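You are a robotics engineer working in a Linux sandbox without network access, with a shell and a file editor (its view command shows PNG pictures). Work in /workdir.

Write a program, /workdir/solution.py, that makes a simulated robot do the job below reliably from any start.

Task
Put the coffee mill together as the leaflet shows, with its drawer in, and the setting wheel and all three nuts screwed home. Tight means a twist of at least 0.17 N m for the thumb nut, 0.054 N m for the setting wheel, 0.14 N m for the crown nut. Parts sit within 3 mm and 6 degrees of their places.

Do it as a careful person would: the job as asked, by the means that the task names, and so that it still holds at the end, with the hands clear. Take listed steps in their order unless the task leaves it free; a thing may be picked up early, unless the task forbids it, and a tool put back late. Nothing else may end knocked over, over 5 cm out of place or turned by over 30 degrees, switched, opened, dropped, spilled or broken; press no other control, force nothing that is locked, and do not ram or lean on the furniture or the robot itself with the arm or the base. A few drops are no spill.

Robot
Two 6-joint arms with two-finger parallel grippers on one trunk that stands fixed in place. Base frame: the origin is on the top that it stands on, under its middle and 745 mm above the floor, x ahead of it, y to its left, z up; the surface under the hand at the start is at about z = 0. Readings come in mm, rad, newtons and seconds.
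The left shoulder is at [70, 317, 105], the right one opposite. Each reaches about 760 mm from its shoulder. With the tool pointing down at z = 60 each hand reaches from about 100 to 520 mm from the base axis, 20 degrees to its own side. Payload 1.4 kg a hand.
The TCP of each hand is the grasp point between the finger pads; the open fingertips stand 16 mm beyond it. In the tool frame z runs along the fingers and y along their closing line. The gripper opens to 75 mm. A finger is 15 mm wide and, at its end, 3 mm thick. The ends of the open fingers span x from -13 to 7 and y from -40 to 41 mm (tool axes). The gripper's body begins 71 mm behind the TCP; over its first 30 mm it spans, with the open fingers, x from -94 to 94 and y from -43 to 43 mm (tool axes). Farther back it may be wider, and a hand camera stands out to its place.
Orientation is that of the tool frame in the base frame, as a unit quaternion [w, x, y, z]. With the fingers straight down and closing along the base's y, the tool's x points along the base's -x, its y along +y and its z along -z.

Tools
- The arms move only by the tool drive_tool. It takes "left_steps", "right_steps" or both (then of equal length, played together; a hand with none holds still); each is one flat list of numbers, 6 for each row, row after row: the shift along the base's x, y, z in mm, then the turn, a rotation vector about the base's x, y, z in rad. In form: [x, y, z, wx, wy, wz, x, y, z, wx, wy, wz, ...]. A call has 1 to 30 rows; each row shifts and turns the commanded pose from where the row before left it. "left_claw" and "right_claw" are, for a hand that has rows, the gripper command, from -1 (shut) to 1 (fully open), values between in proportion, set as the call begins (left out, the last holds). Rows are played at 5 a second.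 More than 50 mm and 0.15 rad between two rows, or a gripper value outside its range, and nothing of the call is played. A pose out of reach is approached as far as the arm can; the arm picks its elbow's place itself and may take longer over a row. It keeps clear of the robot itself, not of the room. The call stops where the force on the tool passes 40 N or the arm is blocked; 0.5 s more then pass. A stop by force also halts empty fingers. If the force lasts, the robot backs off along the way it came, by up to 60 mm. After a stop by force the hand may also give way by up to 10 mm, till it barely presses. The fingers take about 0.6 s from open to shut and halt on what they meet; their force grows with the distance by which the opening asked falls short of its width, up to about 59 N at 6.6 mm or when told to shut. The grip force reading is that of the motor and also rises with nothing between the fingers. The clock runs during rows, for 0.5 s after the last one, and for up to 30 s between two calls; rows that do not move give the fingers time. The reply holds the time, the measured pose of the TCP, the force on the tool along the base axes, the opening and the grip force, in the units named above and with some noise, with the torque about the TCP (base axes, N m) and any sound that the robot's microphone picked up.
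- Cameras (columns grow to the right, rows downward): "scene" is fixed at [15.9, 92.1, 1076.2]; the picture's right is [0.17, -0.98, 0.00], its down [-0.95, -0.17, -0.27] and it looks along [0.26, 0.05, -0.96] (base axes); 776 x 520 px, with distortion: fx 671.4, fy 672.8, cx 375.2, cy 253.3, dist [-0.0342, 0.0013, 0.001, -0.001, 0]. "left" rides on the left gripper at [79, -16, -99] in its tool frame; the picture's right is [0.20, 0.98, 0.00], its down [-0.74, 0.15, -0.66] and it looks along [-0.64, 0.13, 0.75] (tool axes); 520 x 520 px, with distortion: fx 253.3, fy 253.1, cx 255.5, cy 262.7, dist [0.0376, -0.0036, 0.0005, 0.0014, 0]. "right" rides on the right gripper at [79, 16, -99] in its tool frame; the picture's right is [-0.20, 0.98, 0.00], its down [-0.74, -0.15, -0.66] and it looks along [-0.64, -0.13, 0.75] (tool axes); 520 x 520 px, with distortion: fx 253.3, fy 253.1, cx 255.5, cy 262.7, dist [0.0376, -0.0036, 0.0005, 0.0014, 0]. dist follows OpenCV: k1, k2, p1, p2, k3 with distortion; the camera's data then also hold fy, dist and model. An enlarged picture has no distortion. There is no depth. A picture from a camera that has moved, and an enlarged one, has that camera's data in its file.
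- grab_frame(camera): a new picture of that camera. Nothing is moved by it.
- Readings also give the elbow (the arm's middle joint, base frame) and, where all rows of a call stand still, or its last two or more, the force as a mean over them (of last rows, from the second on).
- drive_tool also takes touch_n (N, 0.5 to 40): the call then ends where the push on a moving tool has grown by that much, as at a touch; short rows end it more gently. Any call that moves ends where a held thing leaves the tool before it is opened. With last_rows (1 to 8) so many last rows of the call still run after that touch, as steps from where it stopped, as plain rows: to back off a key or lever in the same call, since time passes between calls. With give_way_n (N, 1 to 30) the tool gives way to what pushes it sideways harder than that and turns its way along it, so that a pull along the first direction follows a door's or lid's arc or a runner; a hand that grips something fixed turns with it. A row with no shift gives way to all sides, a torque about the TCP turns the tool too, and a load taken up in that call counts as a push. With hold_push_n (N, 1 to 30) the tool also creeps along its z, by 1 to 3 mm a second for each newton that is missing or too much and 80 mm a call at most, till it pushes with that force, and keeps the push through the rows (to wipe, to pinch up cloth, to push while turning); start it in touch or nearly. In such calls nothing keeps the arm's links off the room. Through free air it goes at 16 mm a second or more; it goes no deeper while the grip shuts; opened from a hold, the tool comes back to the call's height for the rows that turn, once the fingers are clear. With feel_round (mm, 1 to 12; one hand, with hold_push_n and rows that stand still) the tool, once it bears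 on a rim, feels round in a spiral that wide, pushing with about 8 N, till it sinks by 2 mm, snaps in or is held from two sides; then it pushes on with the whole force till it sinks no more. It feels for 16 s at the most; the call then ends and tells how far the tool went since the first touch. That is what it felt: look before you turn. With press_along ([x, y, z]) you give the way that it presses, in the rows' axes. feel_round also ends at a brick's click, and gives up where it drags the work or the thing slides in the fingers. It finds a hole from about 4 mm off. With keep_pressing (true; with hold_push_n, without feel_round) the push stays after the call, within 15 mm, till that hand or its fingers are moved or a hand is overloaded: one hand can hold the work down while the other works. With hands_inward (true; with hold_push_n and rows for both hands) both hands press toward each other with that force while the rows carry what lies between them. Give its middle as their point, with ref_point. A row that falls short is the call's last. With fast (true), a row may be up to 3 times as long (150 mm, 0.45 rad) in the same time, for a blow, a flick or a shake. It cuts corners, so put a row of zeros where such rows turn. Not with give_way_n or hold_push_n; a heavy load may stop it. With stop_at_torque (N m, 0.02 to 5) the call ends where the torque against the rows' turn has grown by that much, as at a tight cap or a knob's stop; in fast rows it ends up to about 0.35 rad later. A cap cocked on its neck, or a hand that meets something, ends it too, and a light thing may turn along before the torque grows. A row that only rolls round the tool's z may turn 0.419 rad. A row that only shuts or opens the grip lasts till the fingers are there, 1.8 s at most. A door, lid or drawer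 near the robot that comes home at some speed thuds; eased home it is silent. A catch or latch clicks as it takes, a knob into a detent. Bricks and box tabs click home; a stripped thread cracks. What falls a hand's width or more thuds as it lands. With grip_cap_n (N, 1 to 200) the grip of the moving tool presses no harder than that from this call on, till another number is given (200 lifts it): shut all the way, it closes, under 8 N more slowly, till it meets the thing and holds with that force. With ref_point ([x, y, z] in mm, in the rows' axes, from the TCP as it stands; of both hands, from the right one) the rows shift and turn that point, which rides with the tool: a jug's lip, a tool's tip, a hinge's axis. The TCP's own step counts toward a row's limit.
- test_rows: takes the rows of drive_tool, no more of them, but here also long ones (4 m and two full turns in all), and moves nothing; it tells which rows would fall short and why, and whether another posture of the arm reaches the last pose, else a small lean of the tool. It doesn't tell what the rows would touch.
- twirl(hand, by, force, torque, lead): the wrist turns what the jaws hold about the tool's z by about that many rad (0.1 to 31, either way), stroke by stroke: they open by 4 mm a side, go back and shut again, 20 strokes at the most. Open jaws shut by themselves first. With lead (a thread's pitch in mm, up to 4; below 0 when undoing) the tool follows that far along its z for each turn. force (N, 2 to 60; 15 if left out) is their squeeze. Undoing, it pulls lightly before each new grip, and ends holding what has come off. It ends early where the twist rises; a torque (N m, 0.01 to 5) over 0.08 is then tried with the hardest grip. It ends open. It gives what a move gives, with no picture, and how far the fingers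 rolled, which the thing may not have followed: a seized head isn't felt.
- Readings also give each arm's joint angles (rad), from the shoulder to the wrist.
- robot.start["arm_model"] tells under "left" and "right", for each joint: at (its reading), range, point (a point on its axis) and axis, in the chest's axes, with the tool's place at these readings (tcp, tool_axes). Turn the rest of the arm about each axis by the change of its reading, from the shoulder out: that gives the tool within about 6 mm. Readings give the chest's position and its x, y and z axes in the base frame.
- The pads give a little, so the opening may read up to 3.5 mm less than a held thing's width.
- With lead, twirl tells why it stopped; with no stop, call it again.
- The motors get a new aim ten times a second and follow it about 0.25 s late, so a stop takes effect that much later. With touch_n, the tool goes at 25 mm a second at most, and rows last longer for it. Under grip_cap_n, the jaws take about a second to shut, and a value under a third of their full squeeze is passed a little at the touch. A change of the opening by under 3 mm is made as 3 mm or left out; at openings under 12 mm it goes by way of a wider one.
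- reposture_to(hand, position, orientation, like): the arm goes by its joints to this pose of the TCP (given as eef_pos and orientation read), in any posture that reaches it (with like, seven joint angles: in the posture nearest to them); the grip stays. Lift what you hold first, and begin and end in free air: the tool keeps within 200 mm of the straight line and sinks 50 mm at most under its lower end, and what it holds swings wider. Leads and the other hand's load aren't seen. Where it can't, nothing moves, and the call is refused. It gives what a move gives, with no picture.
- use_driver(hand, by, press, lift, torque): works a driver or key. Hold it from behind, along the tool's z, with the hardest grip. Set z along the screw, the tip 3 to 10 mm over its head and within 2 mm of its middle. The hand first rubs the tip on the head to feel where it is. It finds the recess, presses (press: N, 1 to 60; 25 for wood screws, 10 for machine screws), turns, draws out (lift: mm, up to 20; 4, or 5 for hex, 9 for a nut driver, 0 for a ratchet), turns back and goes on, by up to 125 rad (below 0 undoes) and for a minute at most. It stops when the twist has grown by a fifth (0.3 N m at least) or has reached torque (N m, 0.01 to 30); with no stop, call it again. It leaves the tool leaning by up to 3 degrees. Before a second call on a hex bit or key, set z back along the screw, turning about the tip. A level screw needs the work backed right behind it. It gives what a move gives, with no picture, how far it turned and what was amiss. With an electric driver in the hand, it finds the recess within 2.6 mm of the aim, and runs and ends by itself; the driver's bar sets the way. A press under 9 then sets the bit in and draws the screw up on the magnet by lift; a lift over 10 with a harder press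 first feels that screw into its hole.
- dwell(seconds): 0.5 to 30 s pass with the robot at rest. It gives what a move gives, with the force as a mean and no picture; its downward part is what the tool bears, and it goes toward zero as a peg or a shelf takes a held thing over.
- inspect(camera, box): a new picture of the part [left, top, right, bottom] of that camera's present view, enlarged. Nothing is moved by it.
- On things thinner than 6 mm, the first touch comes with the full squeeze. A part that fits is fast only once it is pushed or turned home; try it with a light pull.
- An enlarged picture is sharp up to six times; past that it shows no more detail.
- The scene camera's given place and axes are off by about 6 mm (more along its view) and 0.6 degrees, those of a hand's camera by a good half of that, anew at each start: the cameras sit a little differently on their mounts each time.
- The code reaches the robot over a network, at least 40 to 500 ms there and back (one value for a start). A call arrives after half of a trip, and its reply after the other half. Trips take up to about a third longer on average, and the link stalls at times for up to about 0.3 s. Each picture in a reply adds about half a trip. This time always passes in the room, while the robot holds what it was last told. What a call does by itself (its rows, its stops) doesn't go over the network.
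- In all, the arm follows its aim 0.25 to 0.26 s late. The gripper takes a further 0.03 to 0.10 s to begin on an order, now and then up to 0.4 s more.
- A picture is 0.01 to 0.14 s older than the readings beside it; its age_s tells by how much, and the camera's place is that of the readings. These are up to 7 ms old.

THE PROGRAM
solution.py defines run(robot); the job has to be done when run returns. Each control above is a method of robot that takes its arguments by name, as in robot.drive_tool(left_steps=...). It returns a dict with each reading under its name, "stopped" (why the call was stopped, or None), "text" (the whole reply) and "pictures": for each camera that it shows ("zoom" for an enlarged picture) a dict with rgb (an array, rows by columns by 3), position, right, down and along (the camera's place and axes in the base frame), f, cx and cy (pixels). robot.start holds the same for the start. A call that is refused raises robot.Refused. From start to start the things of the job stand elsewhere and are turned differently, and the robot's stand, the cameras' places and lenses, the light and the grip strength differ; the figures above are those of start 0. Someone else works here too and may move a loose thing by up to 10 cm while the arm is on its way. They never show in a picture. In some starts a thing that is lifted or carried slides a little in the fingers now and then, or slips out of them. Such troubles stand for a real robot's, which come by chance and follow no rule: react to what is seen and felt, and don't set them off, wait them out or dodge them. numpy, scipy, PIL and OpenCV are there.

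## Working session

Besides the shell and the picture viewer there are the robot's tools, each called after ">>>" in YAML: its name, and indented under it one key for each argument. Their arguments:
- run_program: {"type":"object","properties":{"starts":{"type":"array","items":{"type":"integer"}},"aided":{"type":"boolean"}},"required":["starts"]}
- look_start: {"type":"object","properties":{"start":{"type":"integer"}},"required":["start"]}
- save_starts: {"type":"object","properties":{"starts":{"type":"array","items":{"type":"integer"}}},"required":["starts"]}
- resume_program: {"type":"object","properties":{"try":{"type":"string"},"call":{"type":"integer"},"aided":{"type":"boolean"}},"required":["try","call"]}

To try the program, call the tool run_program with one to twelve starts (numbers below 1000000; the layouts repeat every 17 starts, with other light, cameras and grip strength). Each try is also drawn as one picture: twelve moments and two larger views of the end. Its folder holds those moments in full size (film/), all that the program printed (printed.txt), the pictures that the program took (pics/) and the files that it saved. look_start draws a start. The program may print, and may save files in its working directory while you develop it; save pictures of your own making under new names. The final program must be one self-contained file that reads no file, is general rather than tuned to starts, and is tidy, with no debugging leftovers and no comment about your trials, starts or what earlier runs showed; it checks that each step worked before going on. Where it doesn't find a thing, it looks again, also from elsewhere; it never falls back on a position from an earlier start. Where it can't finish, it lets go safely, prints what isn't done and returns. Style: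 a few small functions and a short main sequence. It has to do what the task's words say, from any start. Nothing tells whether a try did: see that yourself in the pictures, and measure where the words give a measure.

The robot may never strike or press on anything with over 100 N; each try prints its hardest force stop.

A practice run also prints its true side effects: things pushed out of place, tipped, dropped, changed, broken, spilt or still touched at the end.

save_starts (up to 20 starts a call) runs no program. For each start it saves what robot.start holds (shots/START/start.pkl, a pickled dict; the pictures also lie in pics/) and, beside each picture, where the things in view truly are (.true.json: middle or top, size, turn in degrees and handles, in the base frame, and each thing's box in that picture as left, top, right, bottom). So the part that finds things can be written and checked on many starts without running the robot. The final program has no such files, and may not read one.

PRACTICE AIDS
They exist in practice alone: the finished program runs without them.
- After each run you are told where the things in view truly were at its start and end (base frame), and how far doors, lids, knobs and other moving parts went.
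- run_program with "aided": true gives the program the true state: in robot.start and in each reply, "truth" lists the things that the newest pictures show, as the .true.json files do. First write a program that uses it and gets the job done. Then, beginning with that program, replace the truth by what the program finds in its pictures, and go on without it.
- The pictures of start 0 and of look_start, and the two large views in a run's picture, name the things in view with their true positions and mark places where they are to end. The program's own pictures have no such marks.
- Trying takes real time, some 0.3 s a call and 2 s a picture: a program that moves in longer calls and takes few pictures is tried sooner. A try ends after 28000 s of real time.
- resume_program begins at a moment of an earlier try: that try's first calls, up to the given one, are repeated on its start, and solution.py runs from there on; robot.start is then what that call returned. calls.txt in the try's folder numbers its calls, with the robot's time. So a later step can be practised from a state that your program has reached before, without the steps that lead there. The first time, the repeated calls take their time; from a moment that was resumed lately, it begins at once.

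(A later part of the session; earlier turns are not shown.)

```bash
cd /workdir; ls; wc -l src/*.py; cat dev/harness.py; cat dev/lib.py; cat dev/dev_solution.py; cat build.sh
```

```text
build.sh
dev
k1.py
lay.py
mont.py
old
pics
runs
shots
solution.py
src
start0
tab.py
v
  166 src/a_geometry.py
   92 src/b_models.py
  254 src/c_vision.py
  268 src/d_arm.py
   59 src/e_calibration.py
  100 src/f_parts.py
   90 src/g_bench.py
  153 src/h_lookout.py
  138 src/i_handling.py
  271 src/j_fitting.py
  122 src/k_screwing.py
  156 src/l_workshop.py
   16 src/m_main.py
 1885 total
from lib import *
import lib
from spy import Spy
S={}
def say(*a): S['spy'].say(*a)
def note(*a):
    with open('fits.txt','a') as f: print(f"[{S['spy'].n}]",*a,file=f)
_fit=lib.fit
def logged_fit(views,guesses,others=(),*a,**k):
    v0=[v.pose for v in views]
    r=_fit(views,guesses,others,*a,**k)
    who=sys._getframe(1).f_code.co_name; who=sys._getframe(2).f_code.co_name if who[0]=='<' else who
    if True:
        t=''
        for g in guesses:
            kind=[n for n,m in MESHES.items() if m is g.mesh]
            t+=f" {kind[0] if kind else '-'} {g.support:.2f}/{g.seen} "+(show(g.pose) if len(guesses)==1 else '')+str(g6(gap(g.first,g.pose)).round(1))
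        (note if who in S.get('quiet',()) else say)('  fit',who,[v.n for v in views],t,*([g6(gap(p,v.pose))[3:].round(1) for p,v in zip(v0,views)] if len(views)>1 else []))
        for v in views:
            v.overlay=draw(v,[g.mesh.moved(g.pose) for g in guesses],others,getattr(v,'overlay',None),col=(0,255,255) if r.support>.5 else (0,0,255),spacing=8)
            cv2.imwrite(f'my/{v.n:04d}_fit.jpg',v.overlay)
    return r
lib.fit=logged_fit; fit=logged_fit
_look=Camera.enlarge
def look(self,*a,**k):
    v=_look(self,*a,**k); v.n=S['spy'].n; pickle.dump(v.pose,open(f'my/{v.n:04d}.pose','wb')); return v
Camera.enlarge=look
NAMES={'box':'mill box','drawer':'grounds drawer','seat':'burr seat','ring':'burr ring','spindle':'burr spindle','hopper':'bean hopper','pillar':'brass pillar','bridge':'bearing bridge','nut':'thumb nut','washer':'thrust washer','wheel':'setting wheel','crank':'mill crank','crown':'crown nut'}
def true_pose(t,kind):
    p=MESHES[kind].points; c=(p.min(0)+p.max(0))/2
    if kind=='spindle': c[2]-=5
    return at(*t['centre'],t['yaw'])@at(*-c)
def from_truth(w,T):
    used=[]
    for p in [w.box]+w.parts:
        for t in T:
            if t['name']==NAMES[p.kind] and not any(t is u for u in used): used.append(t); p.pose=true_pose(t,p.kind); break
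    w.box.pose[2,3]=0
    P={p.kind:p.pose for p in w.parts}
    w.boards[0].pose=P['ring']@at(-4,-75,0); w.boards[1].pose=P['wheel']@at(-30,35,0)
    for b in w.boards: b.pose[2,3]=0
def truth_of(kind):
    return [(t['centre'],t['yaw'],t.get('tilt'),t['foot_top_z']) for t in S['spy'].truth if t['name']==NAMES[kind]]
def start(robot):
    S['spy']=Spy(robot); return S['spy']
def save(w,tag,loud=True):
    r,w.link.robot=w.link.robot,None
    pickle.dump((w,S['spy'].n+S.get('base',0)),open(f'state_{tag}.pkl','wb')); w.link.robot=r; (say if loud else note)('saved',tag,'call',S['spy'].n+S.get('base',0))
def restore(robot,run,tag):
    spy=start(robot); w,S['base']=pickle.load(open(glob.glob(f'/workdir/runs/{run}*')[0]+f'/state_{tag}.pkl','rb')); w.link.robot=spy
    if 'left_eef_pos' in robot.start: w.link.readings=robot.start
    else: spy.last=w.link.readings
    for p,q in zip(w.parts+[w.box]+w.boards,parts_in_order()+[Part('box','box')]+[Part('board','board')]*2): p.__dict__.update({k:v for k,v in q.__dict__.items() if k not in('pose','place','mate')})
    w.crank=w.parts[-2]
    return w

_cmp=Workshop.compare
def cmp(self,*a,**k):
    r=_cmp(self,*a,**k); m=a[1].mate; note('    seen',f"({r[0,3]:.2f},{r[1,3]:.2f},{r[2,3]:.1f}) yaw {yaw_of(r):.1f} tilt {tilt_of(r):.1f}",*([m.place[:3,3]] if m else [])); return r
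Workshop.compare=cmp

def rel_truth(kind):
    T=S['spy'].truth; b=[t for t in T if t['name']=='mill box']
    if not b: return None
    B=true_pose(b[0],'box'); B[2,3]=0
    return [(apply(inv(B),true_pose(t,kind)[:3,3]).round(1).tolist(),wrap(t['yaw']-b[0]['yaw']),t.get('tilt'),t['foot_top_z']) for t in T if t['name']==NAMES[kind]]
def begin(robot):
    spy=start(robot); w=Workshop(spy)
    from_truth(w,spy.truth) if len(spy.truth)>=16 else None
    for a in w.arms:
        side=np.sign(a.foot[1]); a.travel(a.route(pointing(*(a.foot + [20, side * 250]), 170, side * 85, 20),Relief([TRUNK,block(200,500,-600,700,0,120)],20)),opening=75)
    spy.grab_frame(camera='scene'); from_truth(w,spy.truth); old=[b.pose.copy() for b in w.boards]
    w.calibrate()
    for p in w.parts:
        i=p.kind not in ('drawer','seat','ring','spindle','pillar'); p.pose=w.boards[i].pose@inv(old[i])@p.pose
    for a,c in w.cameras.items(): say(a.side,np.degrees(a.offsets),g6(gap(at(*a.foot),a.base)),g6(gap(np.eye(4),c.mount)))
    say(w.calibration.misses,[show(l.pose) for l in w.calibration.landmarks])
    return w

import time,traceback
def wrapm(name,after):
    f=getattr(Workshop,name)
    def g(self,*a,**k):
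        r=f(self,*a,**k); after(self,r,*a,**k); return r
    setattr(Workshop,name,g)
def all_truth():
    T=S['spy'].truth; S['spy'].grab_frame(camera='scene'); return S['spy'].truth
def truth_survey(w):
    spy=S['spy']; w.scene.look()
    for a in w.arms:
        side=np.sign(a.foot[1]); a.travel(a.route(at(*a.foot,0,side*95)@pointing(240,0,175,0,20),Relief([TRUNK,block(150,500,-600,700,0,120)],20)),opening=75)
    v=w.scene.look(); say('overview',v.n); w.fixtures.append(w.find_leaflet(v)); say('leaflet',w.fixtures[-1].points[4:8,:2].round().tolist())
    T=spy.truth; w.tiles(w.scene); say(len(T),'things')
    from_truth(w,T); old=[b.pose.copy() for b in w.boards]; poses=[p.pose for p in w.parts]
    for p in w.parts: p.pose=None
    w.calibrate()
    for p,pose in zip(w.parts,poses):
        i=p.kind not in ('drawer','seat','ring','spindle','pillar'); p.pose=w.boards[i].pose@inv(old[i])@pose
    say('cal',w.calibration.misses.round().astype(int),show(w.box.pose),show(w.boards[0].pose@inv(old[0])))
    data=[]
    for b in w.boards:
        for spin in (40,0):
            c=w.overlook(b.pose,spin); data.append(([c.look().n]+[t.n for t in w.tiles(c)],w.hands()))
        data.append(([c.look(apply(p.pose,p.mesh.points),25).n for p in w.parts if norm(p.pose[:2,3]-b.pose[:2,3])<170],w.hands()))
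    pickle.dump(data,open('data.pkl','wb')); save(w,'cal')
def truth_find(w,p):
    v=w.scene.look(); T=S['spy'].truth; w.tiles(w.scene)
    c=[t for t in T if t['name']==NAMES[p.kind]]; say('find',p.name,v.n,[(t['centre'],t['yaw'],t['tilt'],t['foot_top_z']) for t in c])
    if p is not w.box: c=[t for t in c if t['foot_top_z'][0]<40 and t['tilt']<10]
    if not c:
        w.overlook(p.pose if p.pose is not None else w.box.pose).look(); say(truth_of(p.kind)); raise SystemExit
    ref=p.pose if p.pose is not None else w.box.pose
    t=min(c,key=lambda t:norm(np.array(t['centre'])-ref[:3,3])); p.pose=true_pose(t,p.kind)
    if p is w.box: p.pose[2,3]=0
def instrument(truth=True):
    S['quiet']=('fit_mill','sight','check_hold','calibrate','follow_crank','find','verify','best_fit')
    if truth: Workshop.survey=truth_survey; Workshop.find=truth_find
    wrapm('slide_box',lambda w,r,stand,arm,hold: say('  box',arm.side,show(stand),show(w.box.pose)))
    wrapm('take',lambda w,r,arm,p,hold,*a,**k: say('  took',arm.side,arm.opening(),'r',round(arm.distance(arm.pose())),'spin',round(arm.spin(arm.pose())),'hold',g6(gap(hold,w.hold)).round(0)))
    wrapm('tighten',lambda w,r,arm,p: say('  tighten',r,round(p.place[2,3],1)))
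    wrapm('line_up_crank',lambda w,r,arm,p: say('  crank',round(yaw_of(w.crank.place),1),rel_truth('crank')))
    ex=Workshop.examine
    def examine(w,arm,p):
        r=ex(w,arm,p); (say if sys._getframe(1).f_code.co_name=='attach' else note)('  sits',r,g6(gap(p.home,p.place)).round(1),[t[:3] for t in rel_truth(p.kind) or []]); return r
    Workshop.examine=examine
    att=Workshop.attach
    def attach(w,p):
        say('==',p.name,f'cpu {time.process_time():.0f}'); S['spy'].current=NAMES[p.kind]
        try: att(w,p)
        except Trouble as t:
            say('TROUBLE',t,[f.name for f in traceback.extract_tb(t.__traceback__)[2:] if f.name!='g'],truth_of(p.kind)); raise
        save(w,p.name.replace(' ','_'),False)
    Workshop.attach=attach
import glob as _g
for _f in sorted(_g.glob('/workdir/src/*.py')): exec(compile(open(_f).read(),_f,'exec'))
import pickle,json,glob,sys,os
np.set_printoptions(precision=2,suppress=True,linewidth=200)
def load(run,n):
    d=glob.glob(f'/workdir/runs/{run}*')[0]
    p=pickle.load(open(f'{d}/my/{n:04d}.pkl','rb')); p['rgb']=cv2.imread(f'{d}/my/{n:04d}.jpg')[...,::-1].copy()
    v=View(p,Camera.pose_of(p)); v.p=p; v.name=f'{run[:3]}/{n}'; return v
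def draw(v,meshes,others=(),im=None,col=(0,255,255),spacing=5):
    im=v.rgb[...,::-1].copy() if im is None else im
    for m in meshes:
        P,_=v.contour(m,[o for o in list(meshes)+list(others) if o is not m],spacing)
        for u in v.pixels(P): cv2.circle(im,tuple(int(x) for x in np.rint(u*16)),10,col,-1,cv2.LINE_AA,4)
    return im
def mont(name,g,cols=3):
    H=max(i.shape[0] for i in g); W=max(i.shape[1] for i in g)
    g=[np.pad(i,((0,H-i.shape[0]),(0,W-i.shape[1]),(0,0))) for i in g]
    while len(g)%cols: g.append(np.zeros_like(g[0]))
    cv2.imwrite(f'/workdir/v/{name}.png',np.vstack([np.hstack(g[i:i+cols]) for i in range(0,len(g),cols)]))
def show(T): return f"({T[0,3]:.1f},{T[1,3]:.1f},{T[2,3]:.1f} yaw {yaw_of(T):.1f} tilt {tilt_of(T):.1f})"
def g6(e): return np.r_[e[:3],np.degrees(e[3:])].round(2)
import os; os.environ['OPENBLAS_NUM_THREADS']='1'
import sys; sys.path.insert(0,'/workdir/dev')
from harness import *
cv2.setNumThreads(1)
def run(robot):
    instrument()
    try: lib.run(start(robot))
    except SystemExit: pass
    except Exception: say(traceback.format_exc())
#!/bin/sh
# build.sh final|dev: writes solution.py
cd /workdir
if [ "$1" = final ]; then cat src/*.py > solution.py; else cp dev/dev_solution.py solution.py; fi
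```

```bash
cd /workdir; cat src/a_geometry.py src/b_models.py
```

```text
"""Assembles the coffee mill in the order of its leaflet.

The arms' readings are a few degrees off, so everything is placed by sight: models of the parts are fitted to the
edges in the pictures, and the held part is steered until it lies over its place. Lengths are in mm.
"""
from collections import namedtuple
from contextlib import suppress

import cv2
import numpy as np
from scipy.linalg import block_diag
from scipy.spatial.transform import Rotation


# ---------------------------------------------------------------- poses

def turn(vector):
    """The pose that turns by a rotation vector (rad)."""
    pose = np.eye(4)
    pose[:3, :3] = cv2.Rodrigues(np.asarray(vector, float))[0]
    return pose


def at(x=0, y=0, z=0, yaw=0):
    """An upright pose; yaw in degrees."""
    pose = turn([0, 0, np.radians(yaw)])
    pose[:3, 3] = x, y, z
    return pose


def pitch(degrees):
    return turn([0, np.radians(degrees), 0])


def roll(degrees):
    return turn([np.radians(degrees), 0, 0])


def frame(axes, origin):
    pose = at(*origin)
    pose[:3, :3] = Rotation.from_matrix(np.transpose(axes)).as_matrix()
    return pose


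def pointing(x, y, z, heading=0, lean=0):
    """A tool pose with the fingers down, their tips leaning out along the heading."""
    return at(x, y, z, heading) @ pitch(180 - lean)


def inv(pose):
    return np.linalg.inv(pose)


def apply(pose, points):
    return np.asarray(points, float) @ pose[:3, :3].T + pose[:3, 3]


def nudge(pose, step):
    """Shifts a pose by step[:3] and turns it about its own origin by step[3:], both in the outer axes."""
    moved = turn(step[3:]) @ pose
    moved[:3, 3] = pose[:3, 3] + step[:3]
    return moved


def gap(start, end):
    """The step that nudges one pose onto another."""
    return np.r_[end[:3, 3] - start[:3, 3], Rotation.from_matrix(end[:3, :3] @ start[:3, :3].T).as_rotvec()]


def twist_at(axes, origin, point):
    """How a nudge along and about the axes at an origin shows as a nudge at another point."""
    return np.block([[axes, np.cross(axes.T, point - origin).T], [np.zeros((3, 3)), axes]])


def yaw_of(pose):
    return np.degrees(np.arctan2(pose[1, 0] - pose[0, 1], pose[0, 0] + pose[1, 1]))


def upright(pose):
    return at(*pose[:3, 3], yaw_of(pose))


def heading_of(tool):
    return yaw_of(tool @ pitch(180))


def tilt_of(pose):
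    return np.degrees(np.arccos(np.clip(pose[2, 2], -1, 1)))


def wrap(angle, period=360):
    return (angle + period / 2) % period - period / 2


def norm(vector):
    return np.linalg.norm(vector, axis=-1)


def unit(vector):
    return vector / norm(vector)[..., None]


# ---------------------------------------------------------------- meshes

class Mesh:
    """Quads and the edges between them; each edge is (vertex, vertex, quad, quad)."""

    def __init__(self, points, quads, edges):
        self.points, self.quads, self.edges = points, quads, edges
        corners = points[quads]
        normals = np.cross(corners[:, 2] - corners[:, 0], corners[:, 3] - corners[:, 1])
        self.normals = normals / (norm(normals)[:, None] + 1e-12)
        self.sharp = (self.normals[edges[:, 2]] * self.normals[edges[:, 3]]).sum(1) < 0.8

    def __add__(self, other):
        shift = [len(self.points)] * 2 + [len(self.quads)] * 2
        return Mesh(np.vstack([self.points, other.points]), np.vstack([self.quads, other.quads + shift[0]]),
                    np.vstack([self.edges, other.edges + shift]))

    def moved(self, pose):
        return Mesh(apply(pose, self.points), self.quads, self.edges)


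def loft(rings):
    """The skin over a sequence of counterclockwise rings of points."""
    rings = np.asarray(rings, float)
    index = np.arange(rings.shape[0] * rings.shape[1]).reshape(rings.shape[:2])
    after, before = np.roll(index, -1, 1), np.roll(index, 1, 1)
    quads = np.stack([index[:-1], after[:-1], after[1:], index[1:]], -1)
    around = np.stack([index[1:-1], after[1:-1], index[:-2], index[1:-1]], -1)
    along = np.stack([index[:-1], index[1:], before[:-1], index[:-1]], -1)
    return Mesh(rings.reshape(-1, 3), quads.reshape(-1, 4), np.vstack([around.reshape(-1, 4), along.reshape(-1, 4)]))


def lathe(*profile, x=0, y=0, sides=32):
    """A solid of revolution from (radius, z) pairs that run upward on its outside."""
    angle = np.arange(sides) * 2 * np.pi / sides
    return loft([np.c_[x + r * np.cos(angle), y + r * np.sin(angle), np.full(sides, z)] for r, z in profile])


def outline(x0, x1, y0, y1, z, corner):
    """A rectangle with rounded corners as a ring of points."""
    centres = [(x1 - corner, y1 - corner), (x0 + corner, y1 - corner), (x0 + corner, y0 + corner),
               (x1 - corner, y0 + corner)]
    arc = np.radians([0, 22.5, 45, 67.5, 90] if corner else [45])
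    return np.array([(x + corner * np.cos(a + k * np.pi / 2), y + corner * np.sin(a + k * np.pi / 2), z)
                     for k, (x, y) in enumerate(centres) for a in arc])


def solid(*rings):
    """A loft that is closed at both ends."""
    first, last = (np.zeros_like(ring, float) + np.mean(ring, 0) for ring in (rings[0], rings[-1]))
    return loft([first, *rings, last])


def block(x0, x1, y0, y1, z0, z1, corner=0, bevel=0):
    """A block with rounded upright edges and a bevel round its top."""
    rings = [outline(x0, x1, y0, y1, z, corner) for z in (z0, z1 - bevel)]
    if bevel:
        rings.append(outline(x0 + bevel, x1 - bevel, y0 + bevel, y1 - bevel, z1, corner))
    return solid(*rings)


def hole(radius, z, x=0, y=0, sides=24):
    """The mouth of a hole in an upward face."""
    return lathe((radius + 0.05, z + 0.02), (radius, z + 0.02), (radius, z), x=x, y=y, sides=sides)


# ---------------------------------------------------------------- the parts, each with its origin on its axis, at its foot

def tube(inner, outer, height, sides=32):
    return lathe((inner, 0), (outer, 0), (outer, height), (inner, height), (inner, 0), (outer, 0), sides=sides)


def stud(x):
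    return lathe((3, 61), (3, 62), (2.95, 136.5), (2, 137.5), (0, 137.5), x=x, sides=16)


MESHES = {
    "box": block(-72, 72, -85, 68, 0, 10, bevel=3) + block(-65.8, 65.8, -63.8, 63.8, 52, 62, 4)
    + block(-60.8, -41.5, -60, 60, 10, 52) + block(41.5, 60.8, -60, 60, 10, 52) + block(-41.5, 41.5, 50, 59, 10, 52)
    + hole(19, 62, sides=32) + stud(-50) + stud(50),
    "drawer": block(-45.8, 45.8, -5.8, 0, 0.3, 40.5) + block(-39.8, -36, 0, 98, 0, 35) + block(36, 39.8, 0, 98, 0, 35)
    + block(-37, 37, 97.5, 101.5, 0, 34.5) + block(-36, 36, 0, 97.5, 0, 3)
    + lathe((4, -1), (4, 0), (4, 6.5), (7.5, 7.5), (9, 16.5), (6, 20.4), (0, 20.4), sides=20).moved(
        at(0, -5.8, 21.5) @ roll(90)),
    "seat": block(-60.8, 60.8, -30.8, 30.8, 0, 5, 5.5) + lathe((30.5, 4), (30.5, 5), (30.5, 9), (28.3, 9), (26.3, 7), (26.3, 5), (0, 5))
    + hole(3.75, 5, -50) + hole(3.75, 5, 50) + hole(4.5, 5) + hole(4.5, 5, 0, -12.5) + hole(4.5, 5, 0, 12.5),
    "ring": lathe((16.5, 0), (26, 0), (26, 19), (25, 20), (20.5, 20), (16.5, 0), (26, 0)),
    "spindle": lathe((0, 0), (14.6, 0), (7.7, 19), (5, 19), (5, 56.2), (4.8, 57), (4.8, 71), (5, 71.3), (5, 73.4),
                     (4.3, 73.4), (4.3, 82.5), (2.8, 82.5), (2.8, 91.8), (2, 93), (0, 93), sides=24),
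    "hopper": lathe((26.6, 0), (30.2, 0), (30.2, 9), (41.5, 32), (38.2, 32), (26.6, 9), (21, 9), (21, 6), (26.6, 6),
                    (26.6, 0), (30.2, 0), sides=40),
    "pillar": tube(3.5, 7, 50.7, 24),
    "bridge": block(-60.8, 60.8, -9.8, 9.8, 0, 6, 4.4) + hole(3.7, 6, -50) + hole(3.7, 6, 50) + hole(5.6, 6),
    "nut": lathe((3.3, 0), (8, 0), (8, 3), (12.5, 3), (12.5, 12), (3.3, 12), (3.3, 0), (8, 0)),
    "washer": tube(5.5, 11, 4),
    "wheel": tube(5.4, 17, 10),
    "crank": block(-9.9, 9.9, -9.9, 9.9, 0, 8.8, 3.8) + block(9, 85, -5.5, 5.5, 0, 4.9) + block(-30, -9, -5.5, 5.5, 0, 4.9)
    + hole(5.6, 8.8, sides=4).moved(at(yaw=45)) + lathe((0, 0), (12, 0), (12, 11), (9, 14), (0, 14), x=-35.7)
    + lathe((7, 4), (7, 4.9), (12, 20), (12.1, 29.8), (7, 36), (0, 36), x=76.2, sides=24),
    "crown": lathe((0, 0), (7.5, 0), (7.5, 3), (11, 3), (11, 12), (9.3, 12), (8.5, 14), (6.8, 15.6), (4, 16.7), (0, 17)),
    "board": block(-120, 120, -135, 135, 0, 8, bevel=1.5),
}

# The things' colours, as View.tints gives them.
TINTS = {"box": (0.48, -0.31, 4), "drawer": (0.3, -0.43, 4.6), "seat": (-0.47, -0.27, 4.4), "ring": (0, -0.03, 4.3),
         "spindle": (0.03, 0, 4.6), "hopper": (1.1, -0.06, 4.25), "pillar": (0.27, -0.9, 4.25),
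         "bridge": (-0.47, -0.25, 4.35), "nut": (0.38, -0.98, 4.1), "washer": (0.03, 0, 5.4), "wheel": (0.1, -0.05, 3.75),
         "crank": (0.12, -0.1, 4.65), "crown": (0.05, -0.04, 4.65), "board": (0, -0.15, 4.5)}
# The turn after which a thing looks the same; round things are tried in steps of ROUND.
SYMMETRY, ROUND = {"box": 360, "drawer": 360, "crank": 360, "seat": 180, "bridge": 180, "board": 180}, 15
# The stretch of the table that the hands can search, along x and y.
TABLE = (110, 640), (-680, 720)

# Sections of a finger: z in the tool frame, its span along x, and its faces' distances from the opening.
FINGER = [(-55, -64.2, 9.3, 3.75, 23.2), (-40, -54.7, 9.2, 2.85, 17.3), (-22, -37.2, 9.1, 1.4, 9.75),
          (-8, -24.8, 8.2, 0.55, 5.55), (4, -13.7, 7.9, -0.1, 3.95), (14.5, -4.1, 7.3, -0.05, 2.05),
          (16, -2.4, 4.7, 0.45, 2.05)]
PALM = block(-90, 11, -60, 60, -78, -55) + lathe((0, -170), (30, -170), (30, -78), (0, -78), x=-44, sides=12)
TRUNK = lathe((0, 0), (50, 0), (50, 60), (30, 60), (30, 900), (0, 900), sides=12)


def fingers(opening):
    first, second = (solid(*[outline(back, front, *sorted(side * (opening / 2 + np.array(faces))), z, 0)
                             for z, back, front, *faces in FINGER]) for side in (1, -1))
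    return first + second


def hand_points(opening):
    """Points on the side of the hand that faces the work: its fingers, its body and its camera."""
    body = [(x, y, -71) for x in range(-94, 40, 22) for y in (-44, -22, 0, 22, 44)]
    camera = [(x, y, z) for x, z in ((55, -80), (75, -75), (95, -88), (110, -110)) for y in (-35, -12, 12, 35)]
    return np.vstack([fingers(opening).points, body, camera])


class Relief:
    """How high things stand on the table, each widened by a margin."""

    CELL, CELLS = 3, 640

    def __init__(self, meshes, margin):
        quads = np.vstack([mesh.points[mesh.quads] for mesh in meshes])
        heights = np.zeros((self.CELLS, self.CELLS), np.float32)
        for quad in quads[np.argsort(quads[..., 2].max(1))]:
            cv2.fillConvexPoly(heights, self.cells(quad), quad[:, 2].max())
        size = 2 * round(margin / self.CELL) + 1
        self.heights = cv2.dilate(heights, cv2.getStructuringElement(cv2.MORPH_ELLIPSE, (size, size)))

    def cells(self, points):
        return np.clip(np.rint(points[:, :2] / self.CELL + self.CELLS / 2), 0, self.CELLS - 1).astype(np.int32)

    def under(self, points):
        return self.heights[tuple(self.cells(points).T[::-1])]

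    def depth(self, points):
        """How deep the deepest of the points lies in the things."""
        return (self.under(points) - points[:, 2]).max()
```

```bash
cd /workdir; cat src/c_vision.py src/e_calibration.py src/f_parts.py
```

```text
# ---------------------------------------------------------------- fitting models to pictures

class View:
    """An undistorted picture, with the pose of its camera."""

    def __init__(self, picture, pose):
        self.rgb, self.pose = picture["rgb"], pose
        self.f, self.centre = picture["f"], np.array([picture["cx"], picture["cy"]])
        self.size = np.array(self.rgb.shape[1::-1])
        self.smooth = cv2.GaussianBlur(np.log(self.rgb.astype(np.float32) + 30), (0, 0), 0.9)
        self.maps = {}

    def pixels(self, points):
        local = apply(inv(self.pose), points)
        return self.f * local[..., :2] / np.maximum(local[..., 2:], 1e-3) + self.centre

    def holds(self, pixels, margin=3):
        return ((pixels > margin) & (pixels < self.size - 1 - margin)).all(-1)

    def on_plane(self, pixels, z):
        rays = np.insert((pixels - self.centre) / self.f, 2, 1, axis=-1) @ self.pose[:3, :3].T
        return self.pose[:3, 3] + rays * (z - self.pose[2, 3]) / rays[..., 2:]

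    def hidden(self, points, meshes):
        """Which of the points lie behind a face of the meshes."""
        eye = self.pose[:3, 3]
        rays = (points - eye) * (1 - 0.7 / norm(points - eye))[:, None]
        hidden = np.zeros(len(points), bool)
        pixels = self.pixels(points)
        for mesh in meshes:
            corners = self.pixels(mesh.points)
            near = np.flatnonzero(~hidden & (pixels >= corners.min(0)).all(1) & (pixels <= corners.max(0)).all(1))
            if not len(near):
                continue
            depth = ((mesh.points[mesh.quads[:, 0]] - eye) * mesh.normals).sum(1)
            quads = mesh.points[mesh.quads[depth < 0]] - eye
            sides = np.cross(quads, np.roll(quads, -1, 1))
            behind = rays[near] @ mesh.normals[depth < 0].T < depth[depth < 0]
            for k in range(4):
                behind &= rays[near] @ sides[:, k].T <= 1e-6
            hidden[near] = behind.any(1)
        return hidden

    def contour(self, mesh, others=(), spacing=5):
        """Points along the visible edges of a mesh, and the edges' directions."""
        eye = self.pose[:3, 3]
        front = ((mesh.points[mesh.quads[:, 0]] - eye) * mesh.normals).sum(1) < 0
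        left, right = front[mesh.edges[:, 2]], front[mesh.edges[:, 3]]
        edges = mesh.edges[(left != right) | (mesh.sharp & left)]
        start, run = mesh.points[edges[:, 0]], mesh.points[edges[:, 1]] - mesh.points[edges[:, 0]]
        middle = start + run / 2 - eye
        lengths = self.f * norm(np.cross(run, middle)) / norm(middle) ** 2 / spacing
        ends = np.cumsum(lengths)
        marks = np.arange(0.5, min(ends[-1], 9000))
        edge = np.searchsorted(ends, marks)
        points = start[edge] + run[edge] * (1 - (ends[edge] - marks) / lengths[edge])[:, None]
        keep = self.holds(self.pixels(points))
        keep[keep] = ~self.hidden(points[keep], [mesh, *others])
        return points[keep], (run[edge] / norm(run[edge])[:, None])[keep]

    def normals(self, points, directions):
        along = self.pixels(points + 0.05 * directions) - self.pixels(points)
        return along[..., ::-1] * [-1, 1] / (norm(along)[..., None] + 1e-12)

    def edges_across(self, pixels, normals, reach):
        """Offsets and strengths (0 to 1) of the clearest edges along each normal."""
        steps = np.arange(-reach - 2, reach + 3)
        lines = pixels[:, None] + steps[:, None] * normals[:, None]
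        profile = sum(cv2.remap(self.smooth, (lines + side * normals[:, None, ::-1] * [1, -1]).astype(np.float32),
                                None, cv2.INTER_LINEAR, borderMode=cv2.BORDER_REPLICATE) for side in (-2, 0, 2)) / 3
        slope = norm(profile[:, 2:] - profile[:, :-2])
        before, here, after = slope[:, :-2], slope[:, 1:-1], slope[:, 2:]
        offsets = steps[2:-2] + 0.5 * (after - before) / np.maximum(2 * here - before - after, 1e-6)
        peaks = np.where((here >= before) & (here > after), here, 0)
        best = np.argsort(-peaks, 1)[:, :4]
        peaks = np.take_along_axis(peaks, best, 1)
        strength = peaks ** 2 / (peaks ** 2 + 0.06 ** 2) * np.sqrt(peaks / (peaks[:, :1] + 1e-9))
        return np.clip(np.take_along_axis(offsets, best, 1), -reach - 1, reach + 1), strength

    def edge_maps(self, blur):
        """For eight directions, how near each pixel is to an edge of that direction, less what clutter would give."""
        if blur not in self.maps:
            image = cv2.GaussianBlur(self.smooth, (0, 0), 0.8)
            dx, dy = (cv2.Sobel(image, cv2.CV_32F, *order) for order in ((1, 0), (0, 1)))
            channel = np.argmax(dx * dx + dy * dy, 2)[..., None]
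            dx, dy = (np.take_along_axis(d, channel, 2)[..., 0] for d in (dx, dy))
            edges = cv2.Canny((dx * 1000).astype(np.int16), (dy * 1000).astype(np.int16), 70, 150, L2gradient=True) > 0
            angle = np.degrees(np.arctan2(dy, dx))
            maps = []
            for k in range(8):
                off = ~(edges & (abs(wrap(angle - 22.5 * k, 180)) < 22))
                near = np.exp(-0.5 * (np.minimum(cv2.distanceTransform(off.astype(np.uint8), cv2.DIST_L2, 3), 99)
                                      / blur) ** 2)
                maps.append(near - 0.7 * cv2.blur(near, (int(10 * blur), int(10 * blur))))
            self.maps[blur] = np.array(maps)
        return self.maps[blur]

    def match(self, points, directions, shifts, blur, mask=None):
        """How well a contour lies on the picture's edges when shifted by each of the shifts, or rows of shifts."""
        normals = self.normals(points, directions)
        bins = np.round(np.degrees(np.arctan2(normals[:, 1], normals[:, 0])) / 22.5).astype(int) % 8
        to_local = self.pose[:3, :3].astype(np.float32)
        local = np.float32((points - self.pose[:3, 3]) @ to_local) + np.float32(shifts @ to_local).reshape(len(shifts), -1, 3)
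        pixels = np.rint(self.f * local[..., :2] / np.maximum(local[..., 2:], 1) + self.centre).astype(int)
        u, v = np.moveaxis(np.clip(pixels, 0, self.size - 1), -1, 0)
        return (self.edge_maps(blur)[bins, v, u] * self.holds(pixels) * (1 if mask is None else mask[v, u])).sum(1)

    def score(self, mesh, others=()):
        """How well a mesh's contour lies on the picture's edges."""
        points, directions = self.contour(mesh, others, 9)
        return self.match(points, directions, np.zeros((1, 3)), 3)[0] / np.sqrt(len(points) + 1)

    def covered(self, *meshes):
        """Which pixels the meshes cover."""
        mask = np.zeros(self.rgb.shape[:2], np.uint8)
        for mesh in meshes:
            ahead = (apply(inv(self.pose), mesh.points)[mesh.quads, 2] > 5).all(1)
            for quad in np.int32(self.pixels(mesh.points)[mesh.quads[ahead]]):
                cv2.fillConvexPoly(mask, quad, 1)
        return mask > 0

    def tints(self):
        """For each pixel, the logarithms of red over green, of blue over green and of the brightness."""
        mixes = np.float32([[1, 0, 1 / 3], [-1, -1, 1 / 3], [0, 1, 1 / 3]])
        return np.log(cv2.blur(self.rgb, (3, 3)) + np.float32(8)) @ mixes

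    def tint_of(self, mesh, others):
        tints = self.tints()[self.covered(mesh) & ~self.covered(*others)]
        return np.median(tints, 0) if len(tints) else np.zeros(3)


def likeness(tints, tint):
    return np.exp(-0.5 * norm((tints - tint) / [0.2, 0.25, 0.55]) ** 2)


def edge_terms(view, mesh, others, reach):
    """Contour points, how their pixel offsets depend on their shifts, and the edges near them."""
    points, directions = view.contour(mesh, others)
    if not len(points):
        return points, points, np.zeros((0, 4)), np.zeros((0, 4))
    pixels, normals = view.pixels(points), view.normals(points, directions)
    depth = apply(inv(view.pose), points)[:, 2:]
    pull = np.c_[normals * view.f, -(normals * (pixels - view.centre)).sum(1)] / depth @ view.pose[:3, :3].T
    return points, pull, *view.edges_across(pixels, normals, reach)


def settle_edges(slopes, offsets, strengths, stiffness, rest, widths):
    """The step that brings the contour points onto edges, held by a spring toward the step `rest`."""
    step = np.zeros(slopes.shape[1])
    for width in widths:
        misses = offsets - (slopes @ step)[:, None]
        weights = strengths * np.exp(-0.5 * (misses / width) ** 2)
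        weights /= (weights.sum(1, keepdims=True) + 0.15) * 8 * width ** 2
        firmness = slopes.T @ (slopes * weights.sum(1)[:, None]) + stiffness
        step = np.linalg.solve(firmness, slopes.T @ (weights * offsets).sum(1) + stiffness @ rest)
    support = (strengths * (abs(offsets - (slopes @ step)[:, None]) < 1.6)).max(1)
    return step, support, firmness


class Guess:
    """A mesh at a pose that may be off by `slack` along and about the axes (mm, degrees).

    A fit refines the pose and sets `support`, the share of the visible contour that lies on edges, `seen`, the number
    of contour points, and `firmness`, the inverse of the pose's covariance.
    """

    def __init__(self, mesh, pose, slack, axes=np.eye(3)):
        self.mesh, self.pose, self.first = mesh, pose, pose
        turned = np.kron(np.eye(2), axes)
        self.stiffness = turned @ np.diag(1 / np.r_[slack[:3], np.radians(slack[3:])] ** 2) @ turned.T
        self.support, self.seen, self.firmness = 0.0, 0, self.stiffness


def fit(views, guesses, others=(), reaches=(12, 5, 3)):
    """Fits meshes to the edges in pictures, and returns the first. Further views move a little to agree with the first."""
    eyes = [Guess(None, view.pose, [1e-3] * 6 if view is views[0] else [2, 2, 2, 0.3, 0.3, 0.3]) for view in views]
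    unknowns = guesses + eyes
    for reach in reaches:
        placed, terms = [guess.mesh.moved(guess.pose) for guess in guesses], []
        for eye, view in enumerate(views, len(guesses)):
            for index, mesh in enumerate(placed):
                points, pull, *edges = edge_terms(view, mesh, [*others, *placed[:index], *placed[index + 1:]], reach)
                slopes = np.zeros((len(points), len(unknowns), 6))
                for column, sign in ((index, 1), (eye, -1)):
                    slopes[:, column] = sign * np.c_[pull, np.cross(points - unknowns[column].pose[:3, 3], pull)]
                terms.append((np.full(len(points), index), slopes.reshape(len(points), 6 * len(unknowns)), *edges))
        owners, *terms = map(np.concatenate, zip(*terms))
        step, support, firmness = settle_edges(
            *terms, block_diag(*[guess.stiffness for guess in unknowns]),
            np.concatenate([gap(guess.pose, guess.first) for guess in unknowns]),
            np.geomspace(reach / 2, max(reach / 6, 0.8), 8))
        for index, guess in enumerate(unknowns):
            own = slice(6 * index, 6 * index + 6)
            guess.pose, guess.firmness, guess.seen = nudge(guess.pose, step[own]), firmness[own, own], sum(owners == index)
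            guess.support = support[owners == index].sum() / max(guess.seen, 15)
        for view, eye in zip(views, eyes):
            view.pose = eye.pose
    return guesses[0]


def best_of(guesses):
    return max(guesses, key=lambda guess: guess.support)


def slide(view, mesh, pose, reach, others=(), axes=None, yaws=(0,)):
    """Shifts a mesh by up to `reach`, across the view or along two axes, and turns it, to where its contour fits best."""
    pixel = norm(pose[:3, 3] - view.pose[:3, 3]) / view.f
    stride = max(2, reach / pixel / 40)
    steps = np.arange(-reach, reach, stride * pixel)
    shifts = np.stack(np.meshgrid(steps, steps), -1).reshape(-1, 2) @ (view.pose if axes is None else axes)[:3, :2].T
    best = (0, pose)
    for yaw in yaws:
        points, directions = view.contour(mesh.moved(pose @ at(yaw=yaw)), others, spacing=9)
        if len(points) >= 8:
            scores = view.match(points, directions, shifts, 3 if stride < 4 else 5) / np.sqrt(len(points))
            best = max(best, (scores.max(), at(*shifts[scores.argmax()]) @ pose @ at(yaw=yaw)), key=lambda pair: pair[0])
    return best[1]


def search(view, mesh, tint, rest, symmetry, others):
    """Where on the table a mesh may be, as (score, pose); rest is how it lies there, but for its place and turn."""
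    eye, side = view.pose[:3, 3], view.pose[2, 3] / 4
    coloured = cv2.dilate(likeness(view.tints(), tint) * ~view.covered(*others), np.ones((9, 9)))
    cells = np.mgrid[slice(*TABLE[0], side), slice(*TABLE[1], side), 0:1].reshape(3, -1).T
    found = []
    for cell in cells[view.holds(view.pixels(cells), -20) & (norm(cells - eye) < 2.2 * eye[2])]:
        pixel = norm(cell - eye) / view.f
        size = norm(np.ptp(mesh.points, axis=0)) / pixel
        blur = int(np.clip(size / 30, 2, 5))
        steps = np.arange(-side / 2, side / 2 + blur * pixel, blur * pixel)
        shifts = np.stack(np.meshgrid(steps, steps, [0]), -1).reshape(-1, 3)
        best = (0, None)
        for yaw in np.arange(0, symmetry, np.clip(280 * blur / size, 4, 15)):
            pose = at(*cell, yaw) @ rest
            points, directions = view.contour(mesh.moved(pose), spacing=np.clip(size / 12, 3, 12))
            if len(points) > 15:
                scores = view.match(points, directions, shifts, blur, coloured) / (len(points) + 15)
                best = max(best, (scores.max(), at(*shifts[scores.argmax()]) @ pose), key=lambda pair: pair[0])
        if best[0] > 0.1:
            found.append(best)
    return found


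def swivel(view, mesh, pose, others=()):
    """Turns a mesh about the camera, by up to 9 degrees about each of its axes, to where its contour fits best."""
    eye, best = view.pose[:3, 3], (0, np.zeros(3))
    points, directions = view.contour(mesh.moved(pose), others, spacing=9)
    for twist in np.arange(-9, 9.1, 1.5):
        turns = np.radians(np.insert(np.mgrid[-9:9.1:0.5, -9:9.1:0.5].reshape(2, -1).T, 2, twist, 1)) @ view.pose[:3, :3].T
        scores = view.match(points, directions, np.cross(turns[:, None], points - eye), 5) * (1 - 5 * norm(turns) ** 2)
        best = max(best, (scores.max(), turns[scores.argmax()]), key=lambda pair: pair[0])
    return at(*eye) @ turn(best[1]) @ at(*-eye) @ pose


# ---------------------------------------------------------------- calibration

# How far off the given figures may be: an arm's joints, its base and its camera; a landmark.
ARM_DOUBT = [0.03, 0.02, 0.02, 0.04, 0.04, 0.05] + [8, 8, 5, 0.015, 0.02, 1e-4] + [3, 3, 5, 0.006, 0.006, 0.006]
LANDMARK_DOUBT = [30, 30, 0.2]


class Calibration:
    """Finds the errors of the arms and their cameras from sightings of things that stand on the table."""

    def __init__(self, cameras, landmarks):
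        self.cameras, self.landmarks = cameras, landmarks
        self.doubt = np.array(ARM_DOUBT * len(cameras) + LANDMARK_DOUBT * len(landmarks))
        self.sightings = []

    def add(self, camera, view, landmark, found):
        """Takes in a fit; without a landmark it is one of the camera's own fingers."""
        joints = camera.arm.joints() - camera.arm.offsets
        self.sightings.append((camera, joints, inv(view.pose) @ found.pose, landmark, found.firmness))
        for _ in range(3):
            self.improve()

    def terms(self, camera, joints, relative, landmark, firmness):
        """A sighting's miss and how it depends on the unknowns, both weighted."""
        carrier, swing = camera.arm.forward(joints + camera.arm.offsets)
        eye = carrier @ camera.given @ camera.mount
        seen = eye @ relative
        point, first = seen[:3, 3], 18 * self.cameras.index(camera)
        slopes = np.zeros((6, len(self.doubt)))
        slopes[:, first + 12:first + 18] = twist_at(eye[:3, :3], eye[:3, 3], point)
        spread = np.linalg.inv(firmness) + np.diag(np.repeat([0.15, 0.001], 3) ** 2)
        if landmark:
            slopes[[0, 1, 5], 18 * len(self.cameras) + 3 * self.landmarks.index(landmark) + np.arange(3)] = -1
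            swing = twist_at(np.eye(3), carrier[:3, 3], point) @ swing
            slopes[:, first:first + 12] = np.c_[swing, twist_at(np.eye(3), camera.arm.base[:3, 3], point)]
            spread += swing @ swing.T * np.radians(0.1) ** 2
        weights = np.linalg.inv(np.linalg.cholesky(spread))
        return weights @ gap(seen, landmark.pose if landmark else carrier), weights @ slopes

    def improve(self):
        misses, slopes = map(np.array, zip(*(self.terms(*sighting) for sighting in self.sightings)))
        state = np.zeros(len(self.doubt))
        for row, camera in zip(state[:18 * len(self.cameras)].reshape(-1, 18), self.cameras):
            row[:] = np.r_[camera.arm.offsets, gap(at(*camera.arm.foot), camera.arm.base), gap(np.eye(4), camera.mount)]
        trust = np.ones(len(misses))
        for _ in range(6):
            trusted = (slopes * trust[:, None, None]).reshape(-1, len(state))
            step = np.linalg.solve(trusted.T @ slopes.reshape(-1, len(state)) + np.diag(self.doubt ** -2),
                                   trusted.T @ misses.ravel() - state / self.doubt ** 2)
            self.misses = norm(misses - slopes @ step)
            trust = 1 / (1 + (self.misses / 4) ** 2)
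        for row, camera in zip(step[:18 * len(self.cameras)].reshape(-1, 18), self.cameras):
            camera.mount = camera.mount @ nudge(np.eye(4), row[12:])
            camera.arm.offsets, camera.arm.base = camera.arm.offsets + row[:6], nudge(camera.arm.base, row[6:12])
        for (x, y, yaw), landmark in zip(step[18 * len(self.cameras):].reshape(-1, 3), self.landmarks):
            if landmark.pose is not None:
                landmark.pose = nudge(landmark.pose, np.array([x, y, 0, 0, 0, yaw]))


# ---------------------------------------------------------------- the job

class Grip:
    """How a kind of part is taken.

    point: where the fingertips take it; width: their opening there, below 0 where they are spread inside it;
    headings: those the tool may have in the part's frame; leans: those of the tool, the best first;
    drop: how far over its place it is let go.
    """

    def __init__(self, point, width, headings=range(0, 360, ROUND), leans=(15, 20, 25), drop=1.0):
        self.point, self.width, self.headings, self.leans, self.drop = point, width, headings, leans, drop
        self.open, self.shut = (min(width + 16, FULL_OPENING), 0) if width > 0 else (12, 8 - width)

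    def fits(self, opening):
        """Whether the fingers' opening tells that they hold the part."""
        return abs(opening - abs(self.width) + 1.5) < min(abs(self.width) / 2, 3.5)

    def hold(self, heading, lean):
        """The tool's pose in the frame of the part."""
        x, y, z = self.point
        return pointing(x, y, z + 0.06 * lean, heading, lean) @ at(-1.5, 0, -10.7)


GRIPS = {"box": Grip((0, 0, 57), -30, (90, 270), (0, 10, 20)),
         "drawer": Grip((0, -22, 19), 18, (90,), (25, 15)),
         "seat": Grip((0, 0, 4.5), 62, (0, 180), (10, 20), 6),
         "ring": Grip((0, 0, 11), 52, leans=(12, 18), drop=0.3),
         "spindle": Grip((0, 0, 46), 10),
         "hopper": Grip((0, 0, 8.5), -36, drop=3),
         "pillar": Grip((0, 0, 40), 14, drop=12),
         "bridge": Grip((0, 0, 3), 20, (0, 180)),
         "nut": Grip((0, 0, 6), 25, leans=(20, 25), drop=5.5),
         "washer": Grip((0, 0, 3.5), 22, drop=6),
         "wheel": Grip((0, 0, 5.5), 34, leans=(20, 25), drop=5),
         "crank": Grip((0, 0, 5), 20, (0, 180), (20, 25, 30)),
         "crown": Grip((0, 0, 6.5), 21, leans=(20, 25), drop=6)}
SQUARE = Grip((0, 0, 149.5), 7, (0, 90, 180, 270))
DRAWER_WALL = Grip((37.9, 50, 20), 4, (90, 270), (10, 20))
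DRAWER_PUSH = Grip((0, -31, 19), 0, leans=(15, 25, 5))

# lead: mm a turn. push: how far (mm) the hand leans on the part as it runs down, which keeps the spindle from turning
# along; press: the same in newtons for tightening. It is tight when it resists with a twist (N m) over some steps
# (degrees); the spindle or the box then slips.
Thread = namedtuple("Thread", "lead push press twist steps step")


class Part:
    """A thing on the table, at `pose`, or on the mill, at `place` in the box's frame.

    home: where it belongs there; entries: the heights at which it may catch on its way; mate: what it is centred on;
    origin: where it was taken from.
    """

    def __init__(self, name, kind, home=None, entries=(), mate=None, thread=None):
        self.name, self.kind, self.mesh, self.grip = name, kind, MESHES[kind], GRIPS.get(kind)
        self.symmetry = SYMMETRY.get(kind, ROUND)
        self.home, self.entries, self.mate, self.thread = home, entries, mate, thread
        self.pose = self.place = self.origin = None

    def levels(self):
        """The heights at which it can rest: on the table, on a board or on its props."""
        return [0] if self.home is None else [0, 8, 22 if self.kind == "spindle" else 16]

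    def is_home(self, place):
        return norm(gap(self.home, place)[:3]) < 2.5 and tilt_of(place) < 5

    def settle(self, seen):
        """Takes note of where the part sits on the mill; what its seat fixes is known better than it is seen."""
        if not self.thread and not self.is_home(seen):
            self.place = seen
            return
        off = gap(self.home, seen @ at(z=70 * (self.kind == "spindle")))[:2]
        play = 1.5 if self.mate or self.kind == "drawer" else 0.7 if self.kind == "seat" else 0.3
        x, y = self.home[:2, 3] + off * min(1, play / (norm(off) + 1e-9))
        self.place = at(x, y, (seen if self.thread else self.home)[2, 3], yaw_of(seen))

    def over(self, place):
        """Where the part is lined up before it goes to a place."""
        return at(0, -112, 3) @ place if self.kind == "drawer" else at(z=self.entries[0] + 5 - place[2, 3]) @ place


def parts_in_order():
    seat = Part("burr seat", "seat", at(z=62), [137.5, 122, 70])
    ring = Part("burr ring", "ring", at(z=67), [71, 69], seat)
    spindle = Part("spindle", "spindle", at(z=69), [77], seat)
    wheel = Part("setting wheel", "wheel", at(z=127.7), [162, 151.5, 142.4], spindle, Thread(1.5, 10, 24, 0.11, 3, 12))
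    crank = Part("crank", "crank", at(z=142.4), [162, 151.5], wheel)
    return [Part("drawer", "drawer", at(0, -60, 10)), seat, ring, spindle,
            Part("hopper", "hopper", at(z=81), [87], ring),
            Part("first pillar", "pillar", at(-50, 0, 67), [137.5, 122]),
            Part("second pillar", "pillar", at(50, 0, 67), [137.5, 122]),
            Part("bridge", "bridge", at(z=117.7), [162, 151.5, 142.4, 137.5, 122], spindle),
            Part("first thumb nut", "nut", at(-50, 0, 123.7), [137.5], thread=Thread(1, 0, 0, 0.3, 2, 3)),
            Part("second thumb nut", "nut", at(50, 0, 123.7), [137.5], thread=Thread(1, 0, 0, 0.3, 2, 3)),
            Part("thrust washer", "washer", at(z=123.7), [162, 151.5, 142.4], spindle),
            wheel, crank,
            Part("crown nut", "crown", at(z=151.4), [162], crank, Thread(1, 10, 32, 0.19, 4, 10))]
```

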